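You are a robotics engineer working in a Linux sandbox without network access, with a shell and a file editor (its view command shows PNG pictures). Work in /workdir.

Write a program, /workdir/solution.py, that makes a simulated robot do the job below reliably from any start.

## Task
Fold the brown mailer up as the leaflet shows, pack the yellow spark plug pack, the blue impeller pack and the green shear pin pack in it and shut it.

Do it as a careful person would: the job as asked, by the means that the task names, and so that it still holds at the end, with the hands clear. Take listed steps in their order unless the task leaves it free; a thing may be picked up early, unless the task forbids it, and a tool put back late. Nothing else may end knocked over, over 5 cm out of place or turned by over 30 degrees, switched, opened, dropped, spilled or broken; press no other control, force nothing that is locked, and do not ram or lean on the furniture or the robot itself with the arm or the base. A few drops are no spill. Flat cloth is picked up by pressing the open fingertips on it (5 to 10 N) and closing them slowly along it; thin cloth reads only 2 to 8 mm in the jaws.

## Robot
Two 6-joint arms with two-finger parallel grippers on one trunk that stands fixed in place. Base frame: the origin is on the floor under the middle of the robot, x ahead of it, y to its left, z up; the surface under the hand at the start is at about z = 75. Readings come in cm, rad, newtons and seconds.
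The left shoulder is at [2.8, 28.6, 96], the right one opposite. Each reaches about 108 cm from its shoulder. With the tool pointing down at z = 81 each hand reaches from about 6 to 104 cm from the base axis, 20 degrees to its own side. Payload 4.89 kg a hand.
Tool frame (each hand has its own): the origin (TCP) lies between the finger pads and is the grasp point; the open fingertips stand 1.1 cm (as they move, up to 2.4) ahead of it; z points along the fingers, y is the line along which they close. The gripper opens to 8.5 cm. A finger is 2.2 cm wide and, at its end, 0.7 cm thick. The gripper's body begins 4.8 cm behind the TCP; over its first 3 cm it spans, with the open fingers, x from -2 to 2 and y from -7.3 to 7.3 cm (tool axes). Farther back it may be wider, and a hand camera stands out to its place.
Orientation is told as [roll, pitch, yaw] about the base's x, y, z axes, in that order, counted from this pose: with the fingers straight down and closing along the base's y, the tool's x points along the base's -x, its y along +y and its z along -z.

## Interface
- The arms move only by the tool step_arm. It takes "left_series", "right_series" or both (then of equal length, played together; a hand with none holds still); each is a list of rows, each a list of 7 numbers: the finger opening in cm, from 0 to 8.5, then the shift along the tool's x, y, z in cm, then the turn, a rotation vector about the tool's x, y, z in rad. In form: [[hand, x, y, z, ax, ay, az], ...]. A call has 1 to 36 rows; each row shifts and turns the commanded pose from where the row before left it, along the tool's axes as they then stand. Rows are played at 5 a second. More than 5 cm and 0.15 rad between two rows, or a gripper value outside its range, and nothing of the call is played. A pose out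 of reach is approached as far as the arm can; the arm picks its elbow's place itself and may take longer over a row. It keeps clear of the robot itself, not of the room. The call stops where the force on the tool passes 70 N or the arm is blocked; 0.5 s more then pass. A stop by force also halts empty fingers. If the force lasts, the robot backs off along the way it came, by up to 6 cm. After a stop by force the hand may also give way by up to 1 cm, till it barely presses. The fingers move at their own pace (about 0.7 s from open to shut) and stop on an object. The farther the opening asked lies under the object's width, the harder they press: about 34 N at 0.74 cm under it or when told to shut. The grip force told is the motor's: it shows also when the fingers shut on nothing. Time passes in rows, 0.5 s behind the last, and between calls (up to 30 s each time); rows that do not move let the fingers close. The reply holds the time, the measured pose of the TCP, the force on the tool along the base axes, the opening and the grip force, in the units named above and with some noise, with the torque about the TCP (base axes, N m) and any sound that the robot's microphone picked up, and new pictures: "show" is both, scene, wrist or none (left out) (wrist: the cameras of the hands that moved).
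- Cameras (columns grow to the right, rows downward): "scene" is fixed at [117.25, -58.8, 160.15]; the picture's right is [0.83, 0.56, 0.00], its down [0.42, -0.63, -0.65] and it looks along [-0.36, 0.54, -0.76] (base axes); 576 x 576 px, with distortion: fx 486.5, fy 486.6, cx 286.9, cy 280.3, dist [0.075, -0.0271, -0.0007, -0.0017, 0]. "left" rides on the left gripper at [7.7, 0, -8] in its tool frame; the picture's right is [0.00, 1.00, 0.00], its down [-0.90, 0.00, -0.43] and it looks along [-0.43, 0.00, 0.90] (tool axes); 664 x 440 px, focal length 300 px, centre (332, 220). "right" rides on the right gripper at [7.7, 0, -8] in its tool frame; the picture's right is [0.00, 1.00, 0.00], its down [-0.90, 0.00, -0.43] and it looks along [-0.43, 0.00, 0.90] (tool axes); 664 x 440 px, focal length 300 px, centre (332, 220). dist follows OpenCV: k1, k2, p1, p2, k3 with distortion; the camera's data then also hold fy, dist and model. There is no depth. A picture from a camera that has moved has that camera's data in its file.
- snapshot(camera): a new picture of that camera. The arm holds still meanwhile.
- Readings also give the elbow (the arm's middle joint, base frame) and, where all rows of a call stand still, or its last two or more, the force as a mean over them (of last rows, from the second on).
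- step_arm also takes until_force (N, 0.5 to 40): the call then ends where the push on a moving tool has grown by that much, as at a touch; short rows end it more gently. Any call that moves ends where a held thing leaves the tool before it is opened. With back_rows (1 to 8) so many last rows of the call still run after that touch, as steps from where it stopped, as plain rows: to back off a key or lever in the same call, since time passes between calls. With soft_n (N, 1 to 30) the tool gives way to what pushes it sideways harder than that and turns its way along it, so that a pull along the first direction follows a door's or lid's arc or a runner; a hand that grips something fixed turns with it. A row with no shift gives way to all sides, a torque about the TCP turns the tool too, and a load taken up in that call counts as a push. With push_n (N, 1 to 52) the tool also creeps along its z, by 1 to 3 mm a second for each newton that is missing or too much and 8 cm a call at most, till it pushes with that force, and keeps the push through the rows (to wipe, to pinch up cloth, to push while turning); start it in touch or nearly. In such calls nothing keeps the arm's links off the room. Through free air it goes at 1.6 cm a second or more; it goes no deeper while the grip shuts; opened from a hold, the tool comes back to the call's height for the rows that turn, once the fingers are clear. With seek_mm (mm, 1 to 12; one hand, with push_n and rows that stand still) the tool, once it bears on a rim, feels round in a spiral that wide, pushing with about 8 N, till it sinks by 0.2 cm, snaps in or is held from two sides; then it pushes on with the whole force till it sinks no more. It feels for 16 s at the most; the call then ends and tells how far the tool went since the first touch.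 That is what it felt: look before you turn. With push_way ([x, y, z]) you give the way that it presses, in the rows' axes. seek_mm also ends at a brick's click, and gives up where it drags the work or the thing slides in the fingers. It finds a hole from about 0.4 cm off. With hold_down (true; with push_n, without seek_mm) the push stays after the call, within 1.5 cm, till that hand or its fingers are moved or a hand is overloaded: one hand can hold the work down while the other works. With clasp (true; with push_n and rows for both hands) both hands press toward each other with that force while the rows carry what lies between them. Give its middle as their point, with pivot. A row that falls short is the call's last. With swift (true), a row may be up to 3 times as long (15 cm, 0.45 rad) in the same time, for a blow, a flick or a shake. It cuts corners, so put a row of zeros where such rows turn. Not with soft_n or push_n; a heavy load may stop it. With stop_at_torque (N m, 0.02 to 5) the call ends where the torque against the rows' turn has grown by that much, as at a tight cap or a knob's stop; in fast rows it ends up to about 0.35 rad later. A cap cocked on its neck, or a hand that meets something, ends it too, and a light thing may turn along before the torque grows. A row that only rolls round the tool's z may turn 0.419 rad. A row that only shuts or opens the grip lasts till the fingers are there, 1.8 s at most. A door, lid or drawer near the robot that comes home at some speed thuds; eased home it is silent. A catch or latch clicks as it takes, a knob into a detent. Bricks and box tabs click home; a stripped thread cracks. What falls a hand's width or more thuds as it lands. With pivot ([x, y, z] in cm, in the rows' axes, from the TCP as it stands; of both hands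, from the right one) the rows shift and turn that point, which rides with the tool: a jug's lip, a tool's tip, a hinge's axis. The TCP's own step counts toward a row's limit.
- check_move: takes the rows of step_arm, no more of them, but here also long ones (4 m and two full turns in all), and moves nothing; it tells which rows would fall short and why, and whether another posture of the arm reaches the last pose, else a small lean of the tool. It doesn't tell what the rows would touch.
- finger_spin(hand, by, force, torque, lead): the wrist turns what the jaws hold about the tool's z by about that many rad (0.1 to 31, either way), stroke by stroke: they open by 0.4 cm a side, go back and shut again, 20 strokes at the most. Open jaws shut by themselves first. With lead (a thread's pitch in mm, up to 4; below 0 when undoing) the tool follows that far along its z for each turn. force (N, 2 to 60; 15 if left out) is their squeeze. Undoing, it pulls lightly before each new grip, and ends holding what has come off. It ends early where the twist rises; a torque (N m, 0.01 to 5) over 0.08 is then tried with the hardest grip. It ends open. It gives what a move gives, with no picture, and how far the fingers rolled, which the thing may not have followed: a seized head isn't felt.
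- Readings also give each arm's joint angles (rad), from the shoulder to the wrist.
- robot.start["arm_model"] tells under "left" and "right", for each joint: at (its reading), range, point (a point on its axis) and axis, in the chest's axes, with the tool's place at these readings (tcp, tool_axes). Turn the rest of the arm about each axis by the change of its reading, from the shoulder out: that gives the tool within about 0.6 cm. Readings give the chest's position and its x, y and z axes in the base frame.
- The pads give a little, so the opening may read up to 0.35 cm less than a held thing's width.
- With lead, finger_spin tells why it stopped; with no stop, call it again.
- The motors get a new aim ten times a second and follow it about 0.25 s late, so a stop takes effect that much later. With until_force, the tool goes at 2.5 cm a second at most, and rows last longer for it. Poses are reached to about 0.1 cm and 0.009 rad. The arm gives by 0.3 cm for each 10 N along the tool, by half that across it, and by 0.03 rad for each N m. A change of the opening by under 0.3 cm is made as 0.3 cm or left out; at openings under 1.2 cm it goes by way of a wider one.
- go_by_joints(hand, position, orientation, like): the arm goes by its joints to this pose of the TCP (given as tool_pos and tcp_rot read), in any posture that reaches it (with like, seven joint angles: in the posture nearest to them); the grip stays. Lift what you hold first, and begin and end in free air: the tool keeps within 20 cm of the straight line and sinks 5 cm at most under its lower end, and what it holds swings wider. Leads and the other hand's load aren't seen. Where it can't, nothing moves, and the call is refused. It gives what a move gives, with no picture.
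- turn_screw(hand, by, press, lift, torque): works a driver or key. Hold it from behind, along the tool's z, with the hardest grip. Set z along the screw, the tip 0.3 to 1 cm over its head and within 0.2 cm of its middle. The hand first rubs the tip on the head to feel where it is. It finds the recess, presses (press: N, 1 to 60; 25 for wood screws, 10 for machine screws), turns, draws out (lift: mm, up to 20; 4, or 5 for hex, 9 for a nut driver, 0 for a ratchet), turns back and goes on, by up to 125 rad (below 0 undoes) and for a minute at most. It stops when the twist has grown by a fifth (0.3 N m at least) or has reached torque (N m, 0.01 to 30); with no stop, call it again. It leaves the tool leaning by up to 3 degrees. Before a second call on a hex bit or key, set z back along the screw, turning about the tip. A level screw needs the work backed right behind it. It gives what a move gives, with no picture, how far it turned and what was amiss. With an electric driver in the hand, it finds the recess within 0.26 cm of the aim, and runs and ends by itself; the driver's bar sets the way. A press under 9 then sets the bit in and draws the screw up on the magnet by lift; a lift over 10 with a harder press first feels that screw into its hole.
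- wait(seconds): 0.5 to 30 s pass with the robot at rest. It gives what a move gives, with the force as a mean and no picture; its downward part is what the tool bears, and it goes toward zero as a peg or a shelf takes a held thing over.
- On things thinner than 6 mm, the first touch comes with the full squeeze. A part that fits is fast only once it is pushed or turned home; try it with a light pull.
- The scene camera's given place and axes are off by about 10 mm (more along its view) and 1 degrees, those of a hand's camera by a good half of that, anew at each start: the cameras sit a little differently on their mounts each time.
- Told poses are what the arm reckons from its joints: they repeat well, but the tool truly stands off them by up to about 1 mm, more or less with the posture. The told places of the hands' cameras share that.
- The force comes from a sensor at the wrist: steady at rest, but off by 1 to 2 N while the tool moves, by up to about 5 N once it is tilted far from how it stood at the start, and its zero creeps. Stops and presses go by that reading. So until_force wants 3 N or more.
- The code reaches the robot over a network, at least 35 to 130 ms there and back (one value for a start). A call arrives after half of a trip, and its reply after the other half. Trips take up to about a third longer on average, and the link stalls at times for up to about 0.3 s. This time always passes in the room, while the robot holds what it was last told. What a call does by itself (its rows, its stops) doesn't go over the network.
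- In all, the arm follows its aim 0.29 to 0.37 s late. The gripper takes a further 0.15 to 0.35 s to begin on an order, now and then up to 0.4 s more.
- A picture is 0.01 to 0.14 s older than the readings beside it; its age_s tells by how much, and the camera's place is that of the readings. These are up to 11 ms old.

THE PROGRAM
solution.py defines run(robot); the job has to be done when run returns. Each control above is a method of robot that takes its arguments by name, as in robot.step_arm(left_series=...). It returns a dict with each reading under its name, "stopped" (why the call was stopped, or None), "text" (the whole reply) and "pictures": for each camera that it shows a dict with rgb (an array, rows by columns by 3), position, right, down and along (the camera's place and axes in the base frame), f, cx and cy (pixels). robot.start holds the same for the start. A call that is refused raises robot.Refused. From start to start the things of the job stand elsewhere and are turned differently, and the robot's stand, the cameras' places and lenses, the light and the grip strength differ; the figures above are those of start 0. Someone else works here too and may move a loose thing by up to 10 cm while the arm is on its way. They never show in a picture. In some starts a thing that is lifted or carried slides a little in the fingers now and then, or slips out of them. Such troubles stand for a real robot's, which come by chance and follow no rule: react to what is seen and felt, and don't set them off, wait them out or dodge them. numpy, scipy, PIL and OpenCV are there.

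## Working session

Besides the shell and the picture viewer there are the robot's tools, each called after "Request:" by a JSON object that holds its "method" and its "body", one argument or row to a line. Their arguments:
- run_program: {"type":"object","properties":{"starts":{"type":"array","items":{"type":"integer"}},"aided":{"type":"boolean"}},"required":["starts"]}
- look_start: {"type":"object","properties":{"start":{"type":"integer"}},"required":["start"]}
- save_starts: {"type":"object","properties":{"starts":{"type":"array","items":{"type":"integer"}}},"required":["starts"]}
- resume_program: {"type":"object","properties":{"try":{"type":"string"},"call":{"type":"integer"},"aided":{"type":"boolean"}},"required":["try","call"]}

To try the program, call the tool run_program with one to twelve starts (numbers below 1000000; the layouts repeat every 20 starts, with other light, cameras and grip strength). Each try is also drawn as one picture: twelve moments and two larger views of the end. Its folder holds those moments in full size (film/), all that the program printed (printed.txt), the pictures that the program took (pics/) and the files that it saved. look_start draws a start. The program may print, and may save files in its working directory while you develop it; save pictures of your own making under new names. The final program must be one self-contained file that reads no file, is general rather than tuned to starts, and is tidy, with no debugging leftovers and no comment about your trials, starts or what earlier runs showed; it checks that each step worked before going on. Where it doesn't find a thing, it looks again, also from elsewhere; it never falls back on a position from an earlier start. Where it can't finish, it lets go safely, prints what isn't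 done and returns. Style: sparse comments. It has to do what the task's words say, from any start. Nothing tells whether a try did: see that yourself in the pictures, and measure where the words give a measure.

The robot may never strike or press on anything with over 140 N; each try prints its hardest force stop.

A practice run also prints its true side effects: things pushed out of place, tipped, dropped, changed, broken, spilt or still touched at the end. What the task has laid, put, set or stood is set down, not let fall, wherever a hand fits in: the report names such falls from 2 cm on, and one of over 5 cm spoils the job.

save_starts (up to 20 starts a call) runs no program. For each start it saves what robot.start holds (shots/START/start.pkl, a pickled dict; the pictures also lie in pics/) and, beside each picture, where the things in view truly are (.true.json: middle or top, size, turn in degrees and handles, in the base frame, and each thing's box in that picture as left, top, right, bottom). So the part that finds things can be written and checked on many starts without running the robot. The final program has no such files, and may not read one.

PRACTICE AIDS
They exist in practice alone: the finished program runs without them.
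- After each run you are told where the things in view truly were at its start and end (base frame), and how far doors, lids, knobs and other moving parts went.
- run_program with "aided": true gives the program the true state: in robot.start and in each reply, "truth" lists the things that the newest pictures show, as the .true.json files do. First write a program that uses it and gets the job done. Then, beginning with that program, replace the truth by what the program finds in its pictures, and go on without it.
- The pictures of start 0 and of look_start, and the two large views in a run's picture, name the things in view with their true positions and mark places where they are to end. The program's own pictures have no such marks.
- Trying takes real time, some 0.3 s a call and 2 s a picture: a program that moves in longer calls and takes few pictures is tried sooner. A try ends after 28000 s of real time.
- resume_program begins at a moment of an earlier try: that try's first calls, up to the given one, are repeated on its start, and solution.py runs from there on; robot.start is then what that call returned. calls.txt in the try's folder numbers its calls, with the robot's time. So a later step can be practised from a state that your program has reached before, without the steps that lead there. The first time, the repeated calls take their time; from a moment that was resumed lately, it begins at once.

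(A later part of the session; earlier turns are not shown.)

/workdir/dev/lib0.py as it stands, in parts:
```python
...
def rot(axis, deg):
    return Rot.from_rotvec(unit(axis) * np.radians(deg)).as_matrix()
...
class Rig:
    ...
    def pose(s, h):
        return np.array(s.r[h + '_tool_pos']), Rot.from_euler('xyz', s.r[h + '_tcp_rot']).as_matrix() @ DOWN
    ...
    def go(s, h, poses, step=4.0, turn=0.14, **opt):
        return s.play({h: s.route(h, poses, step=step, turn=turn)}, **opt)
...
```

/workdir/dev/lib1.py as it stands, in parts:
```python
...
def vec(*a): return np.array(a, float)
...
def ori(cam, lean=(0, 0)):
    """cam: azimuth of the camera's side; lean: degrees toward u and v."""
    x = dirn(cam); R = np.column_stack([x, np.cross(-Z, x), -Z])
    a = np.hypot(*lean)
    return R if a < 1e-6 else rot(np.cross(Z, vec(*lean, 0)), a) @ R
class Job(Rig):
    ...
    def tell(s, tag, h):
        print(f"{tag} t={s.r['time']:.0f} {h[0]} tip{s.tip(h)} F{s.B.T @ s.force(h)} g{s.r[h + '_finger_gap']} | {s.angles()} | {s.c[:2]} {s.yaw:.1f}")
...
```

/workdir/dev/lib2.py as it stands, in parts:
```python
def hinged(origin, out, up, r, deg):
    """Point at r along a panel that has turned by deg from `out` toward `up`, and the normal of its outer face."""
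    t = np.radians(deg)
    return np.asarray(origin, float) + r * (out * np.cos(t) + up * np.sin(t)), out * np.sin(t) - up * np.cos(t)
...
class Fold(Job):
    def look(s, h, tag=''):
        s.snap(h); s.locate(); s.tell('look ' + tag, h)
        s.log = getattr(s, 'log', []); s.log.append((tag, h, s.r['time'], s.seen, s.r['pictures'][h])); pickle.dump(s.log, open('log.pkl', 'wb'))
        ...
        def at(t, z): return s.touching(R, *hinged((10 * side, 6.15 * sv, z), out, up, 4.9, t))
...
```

```bash
cd /workdir; ls; ls dev; cat dev/lib0.py dev/lib1.py
```

```text
dev
pics
runs
shots
solution.py
start0
tab.py
tab2.py
v
e1.py
e10.py
e11.py
e12.py
e13.py
e14.py
e15.py
e16.py
e2.py
e3.py
e4.py
e5.py
e6.py
e7.py
e8.py
e9.py
lib0.py
lib1.py
lib2.py
top.py
vis.py
import numpy as np, pickle, cv2, re
from scipy.spatial.transform import Rotation as Rot
np.set_printoptions(precision=2, suppress=True, linewidth=200)
DOWN = np.diag([-1.0, 1.0, -1.0])
def unit(v):
    v = np.asarray(v, float); return v / np.linalg.norm(v)
def rot(axis, deg):
    return Rot.from_rotvec(unit(axis) * np.radians(deg)).as_matrix()
def frame(z, y):
    z = unit(z); y = np.asarray(y, float); y = unit(y - z * (y @ z))
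    return np.column_stack([np.cross(y, z), y, z])
def tip_len(gap):
    return np.interp(gap, [0, 2, 4, 6, 8.5], [2.4, 2.35, 2.15, 1.8, 1.1])
class Rig:
    def __init__(s, robot):
        s.robot = robot; s.r = robot.start; s.cmd = {}; s.truth = {}
        for h in ('left', 'right'):
            p, R = s.pose(h); s.cmd[h] = (p, R, min(8.5, max(0, s.r[h + '_finger_gap'])))
        s.note(s.r)
    def note(s, r):
        s.r = r
        s.seen = {t['name'].replace('brown mailer ', ''): t for t in (r.get('truth') or [])} if not isinstance(r.get('truth'), dict) else {t['name'].replace('brown mailer ', ''): t for t in r['truth']['things']}
        s.truth.update(s.seen)
    def pose(s, h):
        return np.array(s.r[h + '_tool_pos']), Rot.from_euler('xyz', s.r[h + '_tcp_rot']).as_matrix() @ DOWN
    def force(s, h):
        return np.array(s.r[h + '_contact_force'])
    def sync(s, h):
        p, R = s.pose(h); s.cmd[h] = (p, R, s.cmd[h][2])
    def line(s, a, b, step=4.0, turn=0.14, n=1):
        rv = Rot.from_matrix(a[1].T @ b[1]).as_rotvec()
        n = int(max(n, np.ceil(np.linalg.norm(b[0] - a[0]) / step), np.ceil(np.linalg.norm(rv) / turn)))
        return [(a[0] + (b[0] - a[0]) * k / n, a[1] @ Rot.from_rotvec(rv * k / n).as_matrix(), b[2]) for k in range(1, n + 1)]
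    def route(s, h, poses, **k):
        out = []; a = s.cmd[h]
        for b in poses:
            if isinstance(b, int): out += [a] * b
            else: out += s.line(a, b, **k); a = b
        return out
    def rows(s, h, path):
        p, R, _ = s.cmd[h]; rows = []
        for q, Q, g in path:
            rows.append([float(g), *map(float, R.T @ (q - p)), *map(float, Rot.from_matrix(R.T @ Q).as_rotvec())]); p, R = q, Q
        return rows
    def play(s, paths, **opt):
        n = max(len(v) for v in paths.values())
        paths = {h: v + [v[-1]] * (n - len(v)) for h, v in paths.items()}
        i = 0
        while i < n:
            o = dict(opt)
            if i + 36 < n: o.pop('show', None)
            r = s.robot.step_arm(**{h + '_series': s.rows(h, v[i:i + 36]) for h, v in paths.items()}, **o)
            s.note(r)
            for h, v in paths.items(): s.cmd[h] = v[i:i + 36][-1]
            if r['stopped']:
                if 'as was asked' not in r['stopped']: print('  stopped:', r['stopped'][:200])
                for h in paths: s.sync(h)
                if 'held thing left' not in r['stopped']: break
                i += int(re.search(r'row (\d+)', r['stopped']).group(1)) - 1
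                paths = {h: s.line(s.cmd[h], v[i]) + v[i + 1:] for h, v in paths.items()}
                return s.play(paths, **opt)
            i += 36
        extra = [l for l in r['text'].split('\n') if not l.startswith(('time', 'left_', 'right_', 'chest', 'stopped', 'left joints', 'right joints'))]
        extra = [l for l in extra if not l.startswith('stops so')]
        if extra: print('  text:', extra)
        return r
    def go(s, h, poses, step=4.0, turn=0.14, **opt):
        return s.play({h: s.route(h, poses, step=step, turn=turn)}, **opt)
    def shift(s, h, d, step=4.0, gap=None, **opt):
        p, R, g = s.cmd[h]
        return s.go(h, [(p + np.asarray(d, float), R, g if gap is None else gap)], step=step, **opt)
    def snap(s, cam):
        r = s.robot.snapshot(camera=cam); t = dict(s.r); t.update(r); s.note(t); return r['pictures'][cam]
    def angles(s):
        return ' '.join(f"{n.replace('left','L').replace('right','R').replace(' ','')}={t['now']:.0f}" for n, t in sorted(s.seen.items()) if 'now' in t and abs(t['now']) > 0.4)
    def say(s, tag, hs=('left', 'right')):
        print(tag, f"t={s.r['time']:.1f}", *[f"{h[0].upper()} p{s.pose(h)[0]} F{s.force(h)} g{s.r[h+'_finger_gap']}" for h in hs], '|', s.angles(), '|', s.seen.get('brown mailer', {}).get('centre'), s.seen.get('brown mailer', {}).get('yaw'))
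U, V, Z = np.eye(3)
def tip_len(gap):
    return np.sqrt(5.75 ** 2 - (gap / 2 - 0.55) ** 2) - 3.3
def vec(*a): return np.array(a, float)
def dirn(az): return vec(np.cos(np.radians(az)), np.sin(np.radians(az)), 0)
def ori(cam, lean=(0, 0)):
    """cam: azimuth of the camera's side; lean: degrees toward u and v."""
    x = dirn(cam); R = np.column_stack([x, np.cross(-Z, x), -Z])
    a = np.hypot(*lean)
    return R if a < 1e-6 else rot(np.cross(Z, vec(*lean, 0)), a) @ R
class Job(Rig):
    def locate(s, cam=None):
        if cam: s.snap(cam)
        ref = {'brown mailer': (0, 0), 'back wall': (0, 6.15), 'front wall': (0, -6.15), 'left outer wall': (-10.33, 0), 'right outer wall': (10.33, 0)}
        A = []; P = []; yaws = []
        for n, q in ref.items():
            t = s.seen.get(n)
            if t is None: continue
            A.append(q); P.append((t.get('pivot') or t['centre'])[:2])
            if 'axis' in t:
                a = np.degrees(np.arctan2(t['axis'][1], t['axis'][0]))
                yaws.append(dirn(a + {'back wall': 0, 'front wall': 180, 'left outer wall': -90, 'right outer wall': 90}[n]))
        if not yaws: print('not located'); return
        y = np.mean(yaws, 0); s.yaw = np.degrees(np.arctan2(y[1], y[0])); s.B = rot(Z, s.yaw)
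        s.c = np.r_[np.mean(np.array(P) - np.array(A) @ s.B[:2, :2].T, 0), 75.0]
    def at(s, point, R, gap=0.0, pad=None):
        """Tool pose with the middle of the tips (or the tip of the pad on side `pad`) at `point`, all in the box frame."""
        p = np.asarray(point, float) - R[:, 2] * tip_len(gap)
        if pad is not None: p = p - R[:, 1] * np.sign(R[:, 1] @ pad) * gap / 2
        return s.c + s.B @ p, s.B @ R, gap
    def tip(s, h):
        p, R = s.pose(h); return s.B.T @ (p + R[:, 2] * tip_len(min(8.5, s.r[h + '_finger_gap'])) - s.c)
    def tell(s, tag, h):
        print(f"{tag} t={s.r['time']:.0f} {h[0]} tip{s.tip(h)} F{s.B.T @ s.force(h)} g{s.r[h + '_finger_gap']} | {s.angles()} | {s.c[:2]} {s.yaw:.1f}")
    def hold(s, h, u, v, R, gap=8.5, force=30, over=12):
        low = 1.1 * abs(R[2, 0])
        s.go(h, [s.at((u, v, over), R, gap), s.at((u, v, 0.7 + low), R, gap)])
        p, Q, _ = s.cmd[h]
        s.play({h: [s.cmd[h]] * 8}, push_n=force, hold_down=True, push_way=list(Q.T @ -Z)); s.sync(h)
    def rise(s, h, z):
        s.sync(h); s.shift(h, Z * max(0.0, z - s.tip(h)[2]))
    def crack(s, h, edge, out, cam, length, top, push, gap=6.0, tilt=5.0):
        R = ori(cam, (out * tilt)[:2]); edge = np.asarray(edge, float)
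        s.go(h, [s.at(edge + out * 0.7 + Z * 8, R, gap, out), s.at(edge + out * 0.7 + Z * 0.5, R, gap, out)])
        s.shift(h, -Z * 1, step=0.1, until_force=4)
        s.shift(h, s.B @ -out * 0.5 + Z * 0.01, step=0.17)
        p, Q, _ = s.cmd[h]
        path = [s.cmd[h]] * 3 + [(p + s.B @ (-out * (1 - np.cos(t)) + Z * np.sin(t)) * length, Q, gap) for t in np.radians(np.linspace(0, top, 11)[1:])]
        s.play({h: path}, push_n=push, push_way=list(Q.T @ s.B @ -out), show='wrist'); s.sync(h)
        s.tell('cracked', h)
    def pause(s, t):
        s.note(s.robot.wait(seconds=t))
def hinge_point(origin, out, r, deg, off=0.0):
    t = np.radians(deg)
    return np.asarray(origin, float) + r * (out * np.cos(t) + Z * np.sin(t)) + off * (out * np.sin(t) - Z * np.cos(t))
```

```bash
cd /workdir; cat dev/lib2.py; echo ------; cat dev/e15.py; echo -----; cat dev/e16.py
```

```text
def hinged(origin, out, up, r, deg):
    """Point at r along a panel that has turned by deg from `out` toward `up`, and the normal of its outer face."""
    t = np.radians(deg)
    return np.asarray(origin, float) + r * (out * np.cos(t) + up * np.sin(t)), out * np.sin(t) - up * np.cos(t)
def reach_of(R, n):
    return 1.1 * abs(R[:, 0] @ n) + 0.7 * abs(R[:, 1] @ n)
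HAND = {1: 'right', -1: 'left'}
class Fold(Job):
    def look(s, h, tag=''):
        s.snap(h); s.locate(); s.tell('look ' + tag, h)
        s.log = getattr(s, 'log', []); s.log.append((tag, h, s.r['time'], s.seen, s.r['pictures'][h])); pickle.dump(s.log, open('log.pkl', 'wb'))
    def need(s, name, deg):
        if s.truth[name]['now'] < deg: raise SystemError(name)
    def touching(s, R, point, n):
        return s.at(point + n * (0.15 + reach_of(R, n)), R)
    def arc(s, R, origin, out, up, r, a, b, step=8):
        poses = []
        for t in np.linspace(a, b, int(np.ceil(abs(b - a) / step)) + 1):
            p, Q, g = s.touching(R, *hinged(origin, out, up, r, t))
            p[2] = max(p[2], s.c[2] + 0.15 + reach_of(R, Z) - R[2, 2] * tip_len(0))
            poses.append((p, Q, g))
        return poses
    def press(s, h, u, v, R, force=30, gap=0, over=12):
        low = 0.3 + reach_of(R, Z)
        s.go(h, [s.at((u, v, over), R, gap), s.at((u, v, low + 0.8), R, gap), s.at((u, v, low - 0.1), R, gap)])
        s.play({h: [s.cmd[h]] * 6}, push_n=force, hold_down=True, push_way=list(s.cmd[h][1].T @ -Z)); s.sync(h); s.tell('hold', h)
    def prise(s, h, point, out, origin, axis, top, force, cam, over=8):
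        R = ori(cam); point = np.asarray(point, float); start = point + out * 1.8 + Z * 0.04
        s.go(h, [s.at(start + Z * over, R), s.at(start + Z * 0.7, R), 1, s.at(start + Z * 0.2, R), s.at(start, R), 2] + [s.at(start - out * d, R) for d in np.linspace(0.3, 0.7 + force / 40, 4)] + [2])
        for i in range(4):
            f = (s.B.T @ s.force(h)) @ out; s.tell('push', h)
            if f > force * 0.87: break
            p, Q, _ = s.cmd[h]; d = min(0.5, (force - f) / 18)
            s.go(h, [(p - s.B @ out * d / 2, Q, 0), (p - s.B @ out * d, Q, 0), 2])
        p, Q, _ = s.cmd[h]
        arm = s.B.T @ (p - s.c) - out * 1.1 - origin; arm[2] = 0
        s.play({h: [(p + s.B @ (rot(axis, t) @ arm - arm), Q, 0) for t in np.arange(3, top + 1, 3)]}); s.tell('lifted', h)
    def front_wall(s):
        k = 1 if s.yaw > -90 else -1; h = HAND[k]
        s.go(h, [s.at((k * 20, -12, 18), ori(-90), 0)])
        s.press(HAND[-k], -k, 1.5, ori(-90, (-30 * k, 0)), force=35)
        s.prise(h, (4 * k, -12.42, 0), -V, vec(0, -6.15, 0), -U, 45, 16, -90)
        R = ori(-90, (0, -30)); H = (4.5 * k, -6.15, 0.15)
        s.go(h, [s.at((4 * k, -15, 5.5), ori(-90)), s.at((6 * k, -12, 18), ori(-90))]); s.look(h, 'front prised'); s.need('front wall', 9)
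        s.go(h, [s.at((4.5 * k, -15.5, 3), R), s.at((4.5 * k, -14.5, 0.7), R), 1] + s.arc(R, H, -V, Z, 5, 8, 147), step=3); s.tell('bent', h)
        s.pause(8); s.tell('held', h)
        s.go(h, s.arc(R, H, -V, Z, 5, 147, 75, 12) + [s.at((4 * k, -12, 10), R), s.at((8 * k, -10, 20), ori(-90))]); s.look(h, 'front up')
        return k
    def free(s, h, d=14):
        s.sync(h); p, Q, g = s.cmd[h]; s.go(h, [(p - Q[:, 2] * d, Q, g), 1]); s.sync(h)
    def park(s, h):
        k = 1 if h == 'right' else -1
        s.go(h, [s.at((26 * k, -4, 20), ori(-90), 0)])
    def grip(s, h, u=4.5, lean=20):
        k = 1 if h == 'right' else -1; R = ori(90 - 90 * k, (lean * k, 0))
        s.go(h, [s.at((u * k + k * 2, -6.3, 10), R, 4), s.at((u * k, -6.25, 3.5), R, 4), 1])
        p, Q, _ = s.cmd[h]; s.go(h, [(p, Q, 0)]); s.tell('gripped', h)
        s.held = s.B.T @ (p - s.c), s.B.T @ Q
    def tilted(s, axis, deg, about, lift=0.0):
        T = rot(axis, deg); q, Q = s.held
        return s.c + s.B @ (about + T @ (q - about) + Z * lift), s.B @ T @ Q, 0
    def ungrip(s, h):
        p, Q, _ = s.cmd[h]; s.go(h, [(p, Q, 3.5)]); s.go(h, [(p - Q[:, 2] * 7, Q, 3.5)])
    def place(s, centre, yaw):
        s.grip('left'); poses = []; y0 = s.yaw; s.c = np.r_[centre, s.c[2]]
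        for b in np.linspace(0, 1, 5):
            s.yaw = y0 + (yaw - y0) * b; s.B = rot(Z, s.yaw); poses.append(s.tilted(U, 0, Z))
        s.go('left', poses, step=2, turn=0.08)
    def back_wall(s):
        R = ori(-90, (55, 0))
        s.go('left', [s.tilted(-V, 9, vec(-20, 0, 0))])
        s.go('right', [s.at((16, 24, 10), R), s.at((11, 26.2, 5), R), s.at((10.7, 26.2, 0.8), R), 1, s.at((6, 26.2, 0.8), R)], step=3)
        s.go('left', [s.tilted(U, 0, vec(0, -6.15, 0))])
        s.ungrip('left')
        s.press('left', -4, -1.5, ori(-90, (-30, 0)), force=30, over=9); s.look('right', 'pressed')
        sweep = s.sweep
        low = [(9, 19.8, 6, 0, 3.4), (24, 19.8, 6.2, 0, 3.2)]; high = [(75, 19.5, 6.6, 10, 2.8)]
        s.go('right', sweep(low + high), step=2.5, show='both'); s.tell('raised', 'right'); s.need('back wall', 50)
        s.go('right', [3] + sweep(high + low[1:]), show='both'); s.tell('eased', 'right')
        s.free('left', 10); s.go('left', [s.at((-20, 0, 9), ori(-180, (-25, 0)), 8.5)])
        s.hold('left', -19.5, 0, ori(-180, (-25, 0)), force=25, over=4); s.look('left', 'held')
        s.go('right', sweep(low[1:] + [(55, 19.5, 6.4, 20, 3), (72, 19, 6.8, 38, 1), (73, 13, 7.5, 38, 0), (76, 7.5, 8, 35, 0), (90, 6.5, 8.2, 22, 0)]), step=2.5, show='both'); s.tell('upright', 'right')
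        s.overbend()
    def overbend(s):
        R = ori(-90, (55, 0)); sweep = s.sweep
        s.go('right', sweep([(90, 6.5, 8.2, 22, 0), (115, 6.5, 8.2, 0, 0), (140, 6.5, 8.2, 0, 0)]) + sweep([(140, 6.5, 8.2, 0, 0), (158, 6.5, 8.2, 0, 0)], 2), step=2.5, show='both'); s.tell('bent', 'right')
        s.pause(8); s.tell('held', 'right')
        s.go('right', sweep([(158, 6.5, 8.2, 0, 0), (115, 6.5, 8.2, 0, 0), (81, 7, 8.2, 28, 0)]) + [s.at((19, 12, 9), rot(-U, 25) @ R), s.at((26, -2, 20), R)]); s.look('right', 'back up'); s.need('back wall', 70)
    def sweep(s, keys, step=6):
        keys = np.array(keys, float); poses = []; R = ori(-90, (55, 0))
        for a, b in zip(keys, keys[1:]):
            for t, r, u, back, shaft in np.linspace(a, b, int(np.ceil(abs(b[0] - a[0]) / step)) + 1)[1:]:
                Q = rot(-U, back) @ R; point, n = hinged((u, 6.15, 0.15), V, Z, r, t)
                slope = Q[:, 2] * shaft; slope[0] = 0
                poses.append(s.touching(Q, point + slope, n))
        return poses
    def ear(s, side, sv, top=152):
        h = HAND[side]; R = rot(Z, -8 * side * sv) @ ori(-90, (55 * side, 0))
        out, up = U * side, -V * sv
        def at(t, z): return s.touching(R, *hinged((10 * side, 6.15 * sv, z), out, up, 4.9, t))
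        s.go(h, [s.at((side * 19, sv * 11, 6), R), at(-40, 3), 1] + [at(t, np.interp(t, [50, top], [3, 1.7])) for t in np.linspace(-28, top, 17)], step=3, show='wrist'); s.tell('bent', h)
        s.pause(6); s.tell('held', h)
        s.go(h, [at(t, np.interp(t, [90, top], [1.0, 1.7])) for t in np.linspace(top, 78, 7)] + [s.at((side * 15, 0, 4), R), s.at((side * 19, 0, 6), R)]); s.tell('off', h)
    def ears(s, side):
        h = HAND[side]
        s.ear(side, -1); s.ear(side, 1)
        s.go(h, [s.at((side * 24, -2, 14), ori(-90, (45 * side, 0)))]); s.look(h, 'ears')
    def side_wall(s, side, about):
        h, o = HAND[side], HAND[-side]; out = U * side; R = ori(-90, (45 * side, 0))
        for attempt in range(3):
            s.go(o, [s.tilted(-V * side, np.degrees(6.6 / (about + 23.5)), -out * about)], step=1)
            s.go(h, [s.at(out * 26 + Z * 10, R)], show='wrist'); z = s.truth[h + ' inner wall']['centre'][2] - 75; print('flap', z)
            if z > 4.5: break
            s.go(o, [s.tilted(U, 0, Z)], step=1); s.ungrip(o); s.grip(o)
        s.go(h, [s.at(out * 25 + Z * 3, R), 1, s.at(out * 20 + Z * 3, R)], step=3)
        s.go(o, [s.tilted(U, 0, Z)])
        path = [s.touching(R, *hinged(out * 10.33 + Z * 0.15, out, Z, 10.2, t)) for t in np.arange(24, 89, 8)]
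        s.go(h, path, show='wrist'); s.tell('up', h); s.need(HAND[side] + ' outer wall', 60)
        def roll(psi):
            r = np.interp(psi, [110, 170], [4.4, 4.0])
            top, _ = hinged(out * 10.33 + Z * 6.45, Z, -out, 0.67, psi / 2); point, n = hinged(top, Z, -out, r, psi)
            inner = point + n * 0.15; lean = min(45, 90 - psi / 2); Q = ori(-90, (lean * side, 0))
            across = out * np.cos(np.radians(lean)) - Z * np.sin(np.radians(lean))
            inner = inner + n * 0.75 * max(0, across @ n)
            gap = min(psi / 9, 6.6) if psi < 90 else (10.5 - inner @ out) / (across @ out)
            return s.at(inner + across * gap / 2, Q, gap)
        for a, b in ((0, 90), (90, 150), (150, 180)):
            s.go(h, [roll(t) for t in np.arange(a + 7.5, b + 1, 7.5)], show='wrist'); s.tell('roll %d' % b, h)
        p, Q, _ = s.cmd[h]
        s.go(h, [(p, Q, 0.3), 2], show='wrist'); s.tell('pinched', h)
        for d in (0.5, 1.0, 1.4):
            r = s.go(h, [(p - Z * d, Q, 0.3), 2], step=0.25, show='wrist'); s.tell('pushed', h)
        s.go(h, [(p, Q, 3), 3, (p + Z * 8, Q, 3), s.at(out * 12 - V * 2 + Z * 16, Q, 0)]); s.look(h, 'side')
------
def run(robot):
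    g = Fold(robot); g.locate('right')
    p, Q = g.pose('left'); g.held = g.B.T @ (p - g.c), g.B.T @ Q; g.cmd['left'] = (p, Q, 0)
    try:
        g.side_wall(1, 20)
    except SystemError as e: print('failed', e)
-----
def run(robot):
    g = Fold(robot); g.c = vec(46.9, 19.89, 75); g.yaw = -86; g.B = rot(Z, -86)
    g.cmd['right'] = g.sweep([(84, 6.5, 8.2, 22, 0), (90, 6.5, 8.2, 22, 0)])[-1]
    try:
        g.overbend()
        g.free('left', 10); g.place(g.c[:2], -90); g.ears(1); g.side_wall(1, 20)
    except SystemError as e: print('failed', e)
```

```bash
cd /workdir; ls runs; cat runs/034_start2/calls.txt | tail -60; cat runs/034_start2/printed.txt | tail -60
```

```text
002_start3
003_start3
004_start3
005_start3
006_start3
007_start3
008_start3
009_start3
010_start3
011_start3
012_start3
013_start13
013_start2
013_start4
014_start3
015_start2
016_start2
017_start2
018_start2
019_start2
020_start2
021_start2
022_start2
023_start2
024_start2
025_start2
026_start2
027_start2
028_start2
029_start2
030_start2
031_start2
032_start2
033_start2
034_start2
7 18.4 s step_arm
8 21.2 s step_arm
9 21.3 s snapshot
10 27.6 s step_arm
11 36.2 s wait
12 39.6 s step_arm
13 39.7 s snapshot
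14 39.8 s snapshot
15 41.6 s step_arm
16 43.3 s step_arm
17 47.1 s step_arm
18 48.6 s step_arm
19 50.4 s step_arm
20 51.5 s step_arm
21 56.5 s step_arm
22 57.7 s step_arm
23 59.0 s step_arm
24 60.1 s step_arm
25 63.9 s step_arm
26 65.8 s step_arm
27 65.9 s snapshot
28 69.3 s step_arm
29 72.4 s step_arm
30 74.0 s step_arm
31 76.9 s step_arm
32 78.3 s step_arm
33 80.6 s step_arm
34 80.7 s snapshot
35 85.1 s step_arm
36 89.7 s step_arm
37 98.3 s wait
38 103.5 s step_arm
39 103.6 s snapshot
40 105.2 s step_arm
41 107.5 s step_arm
42 109.0 s step_arm
43 110.8 s step_arm
44 117.1 s step_arm
45 123.7 s wait
46 126.7 s step_arm
47 132.4 s step_arm
48 139.1 s wait
49 142.0 s step_arm
50 143.4 s step_arm
51 143.5 s snapshot
52 144.9 s step_arm
53 146.0 s step_arm
54 148.0 s step_arm
55 149.2 s step_arm
56 151.8 s step_arm
57 155.6 s step_arm
58 157.8 s step_arm
59 158.8 s step_arm
60 160.3 s step_arm
61 161.7 s step_arm
62 163.2 s step_arm
63 164.8 s step_arm
64 166.3 s step_arm
65 170.7 s step_arm
66 170.8 s snapshot
bent t=90 r tip[8.27 0.74 4.52] F[ 0.15 10.72 20.8 ] g0.0 | backwall=146 Lbackear=-17 Lfrontear=-8 Linnerwall=1 Llidwing=1 Lwalltop=-1 Rbackear=-17 Rfrontear=-8 Rlidwing=4 | [46.9  19.89] -86.0
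held t=98 r tip[8.25 0.4  4.  ] F[1.13 3.23 8.9 ] g0.0 | backwall=151 Lbackear=-41 Lfrontear=-8 Linnerwall=1 Llidwing=1 Lwalltop=-1 Rbackear=-41 Rfrontear=-8 Rlidwing=2 | [46.9  19.89] -86.0
look back up t=104 r tip[26.18 -1.27 20.06] F[ 2.38 -0.52  1.  ] g0.0 | backwall=90 frontwall=84 Lbackear=-20 Lfrontear=-8 Linnerwall=1 Llidwing=1 Lwalltop=-1 lid=1 Rlidwing=2 | [46.55 19.9 ] -87.1
gripped t=109 l tip[-4.48 -6.31  3.39] F[ 0.87 -0.64 -0.5 ] g0.28 | backwall=88 frontwall=90 Lbackear=-20 Lfrontear=-8 Linnerwall=0 Llidwing=1 Lwalltop=-0 lid=1 Rfrontear=-8 Rlidwing=2 | [46.55 19.9 ] -87.1
bent t=117 r tip[ 6.36 -2.84  1.7 ] F[3.4 0.1 1.5] g0.0 | backwall=85 frontwall=90 Lbackear=-20 Lfrontear=-8 Lwalltop=-0 Rbackear=-20 Rfrontear=150 Rlidwing=1 | [46.55 19.9 ] -90.0
held t=124 r tip[ 6.37 -2.83  1.7 ] F[3.  0.1 2.1] g0.0 | backwall=85 frontwall=90 Lbackear=-20 Lfrontear=-8 Lwalltop=-0 Rbackear=-20 Rfrontear=150 Rlidwing=1 | [46.55 19.9 ] -90.0
off t=127 r tip[19.09 -0.16  6.03] F[ 2.  -0.   1.7] g0.0 | backwall=85 frontwall=90 Lbackear=-20 Lfrontear=-8 Lwalltop=-0 Rbackear=-20 Rfrontear=88 Rlidwing=1 | [46.55 19.9 ] -90.0
bent t=132 r tip[6.3  2.57 1.8 ] F[ 1.5 -2.1  2. ] g0.0 | backwall=88 frontwall=90 Lfrontear=-8 Lwalltop=-0 lid=1 Rbackear=148 Rfrontear=88 Rlidwing=1 | [46.55 19.9 ] -90.0
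held t=139 r tip[6.32 2.58 1.79] F[ 1.6 -1.4  1.2] g0.0 | backwall=85 frontwall=90 Lfrontear=-8 Lwalltop=-0 lid=1 Rbackear=147 Rfrontear=88 Rlidwing=1 | [46.55 19.9 ] -90.0
off t=142 r tip[19.02 -0.12  6.02] F[ 1.4 -0.8  1. ] g0.0 | backwall=85 frontwall=90 Lbackear=-20 Lfrontear=-8 Lwalltop=-0 Rbackear=86 Rfrontear=88 Rlidwing=1 | [46.55 19.9 ] -90.0
look ears t=143 r tip[24.13 -1.98 14.01] F[1.4 0.1 0.9] g0.0 | backwall=85 frontwall=90 Lbackear=-20 Lfrontear=-8 Linnerwall=0 Llidwing=1 Lwalltop=-0 lid=1 Rfrontear=88 | [46.42 19.89] -90.0
flap 5.700000000000003
up t=152 r tip[11.37 -0.12 10.34] F[ 2.8 -0.4  0.6] g0.0 | backwall=84 frontwall=90 Lfrontear=-8 Louterwall=1 Lwalltop=1 lid=1 Rbackear=88 Rfrontear=89 Rinnerwall=5 Rlidwing=1 Routerwall=83 Rwalltop=6 | [46.42 19.89] -90.0
roll 90 t=156 r tip[ 8.07 -0.17  4.63] F[ 1.7 -0.5  3.8] g7.19 | backwall=84 frontwall=90 Lfrontear=-8 Louterwall=1 Lwalltop=1 lid=1 Rbackear=90 Rfrontear=90 Rinnerwall=12 Rlidwing=1 Routerwall=90 Rwalltop=72 | [46.42 19.89] -90.0
  stopped: stopped in row 8 (right hand): the held thing left the tool; the commanded pose is now the measured one
roll 150 t=159 r tip[ 8.95 -0.08  2.75] F[ 0.2 -1.   2.4] g3.16 | backwall=85 frontwall=90 Lfrontear=-8 Louterwall=1 Lwalltop=1 lid=1 Rbackear=90 Rfrontear=90 Rinnerwall=54 Rlidwing=1 Routerwall=90 Rwalltop=93 | [46.42 19.89] -90.0
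roll 180 t=160 r tip[ 9.69 -0.03  2.73] F[-6.1 -1.9  4.8] g2.08 | backwall=85 frontwall=90 Lfrontear=-8 Louterwall=1 Lwalltop=1 lid=1 Rbackear=89 Rfrontear=90 Rinnerwall=68 Rlidwing=1 Routerwall=89 Rwalltop=94 | [46.42 19.89] -90.0
pinched t=162 r tip[ 9.71 -0.03  2.74] F[-6.1 -1.1  4.9] g2.08 | backwall=85 frontwall=90 Lfrontear=-8 Louterwall=1 Lwalltop=1 lid=1 Rbackear=89 Rfrontear=90 Rinnerwall=69 Rlidwing=1 Routerwall=89 Rwalltop=94 | [46.42 19.89] -90.0
pushed t=163 r tip[ 9.72 -0.03  2.72] F[-4.8 -4.7 15. ] g2.05 | backwall=85 frontwall=90 Lfrontear=-8 Louterwall=1 Lwalltop=1 lid=1 Rbackear=89 Rfrontear=90 Rinnerwall=70 Rlidwing=1 Routerwall=89 Rwalltop=93 | [46.42 19.89] -90.0
pushed t=165 r tip[ 9.72 -0.02  2.72] F[-1.7 -6.9 26.4] g2.05 | backwall=85 frontwall=89 Lfrontear=-8 Louterwall=1 Lwalltop=1 lid=1 Rbackear=89 Rfrontear=90 Rinnerwall=70 Rlidwing=1 Routerwall=89 Rwalltop=93 | [46.42 19.89] -90.0
pushed t=166 r tip[ 9.71 -0.01  2.71] F[ 3.  -8.9 36.1] g2.05 | backwall=85 frontwall=89 Lfrontear=-8 Louterwall=1 Lwalltop=1 lid=1 Rbackear=89 Rfrontear=90 Rinnerwall=71 Rlidwing=1 Routerwall=89 Rwalltop=92 | [46.42 19.89] -90.0
look side t=171 r tip[12.04 -1.88 15.98] F[-0.   0.2  0.1] g0.0 | backwall=84 frontwall=89 Lbackear=-18 Lfrontear=-8 Louterwall=0 Lwalltop=1 Rfrontear=88 Rinnerwall=40 Rlidwing=1 Routerwall=50 Rwalltop=54 | [46.28 19.9 ] -90.0
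```

```bash
cd /workdir
cat > dev/e17.py <<'EOF'
def run(robot):
    s = Fold(robot); s.c = vec(46.42, 19.89, 75); s.yaw = -90; s.B = rot(Z, -90)
    p, Q = s.pose('left'); s.cmd['left'] = (p, Q, 0); s.cmd['right'] = (*s.pose('right'), 0)
    side = 1; h = 'right'; out = U
    def roll(psi):
        r = np.interp(psi, [0, 100, 180], [5.0, 5.2, 5.2])
        top, _ = hinged(out * 10.33 + Z * 6.45, Z, -out, 0.67, min(psi * 0.6, 75)); point, n = hinged(top, Z, -out, r, psi)
        inner = point + n * 0.15; lean = np.interp(psi, [0, 60, 90, 120, 150, 170], [45, 45, 35, 25, 10, 0]); Q = ori(-90, (lean * side, 0))
        across = out * np.cos(np.radians(lean)) - Z * np.sin(np.radians(lean))
        inner = inner + n * 0.75 * max(0, across @ n)
        gap = min(psi / 9, 7.5) if psi < 90 else (10.5 - inner @ out) / (across @ out)
        return s.at(inner + across * gap / 2, Q, gap)
    for a, b in ((0, 90), (90, 135), (135, 180)):
        s.go(h, [roll(t) for t in np.arange(a + 7.5, b + 1, 7.5)], show='wrist'); s.tell('roll %d' % b, h)
    p, Q, _ = roll(180)
    for i in range(3):
        s.go(h, [(p, Q, 0.0), 4], show='wrist'); s.tell('pinched', h)
        g = s.r[h + '_finger_gap']
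        if g < 1.1: break
        s.go(h, [(p + Z * 0.4, Q, 0.0), 2], show='wrist'); s.tell('lifted', h)
        s.go(h, [(p, Q, g + 0.3), 3]); s.tell('eased', h)
    for d in (0.5, 1.0):
        r = s.go(h, [(p - Z * d, Q, 0.0), 2], step=0.25, show='wrist'); s.tell('pushed', h)
    s.go(h, [(p, Q, 3), 3, (p + Z * 8, Q, 3), s.at(out * 12 - V * 2 + Z * 16, Q, 0)]); s.look(h, 'side')
EOF
cat dev/lib0.py dev/lib1.py dev/lib2.py dev/e17.py > solution.py
```

```text
(no output)
```

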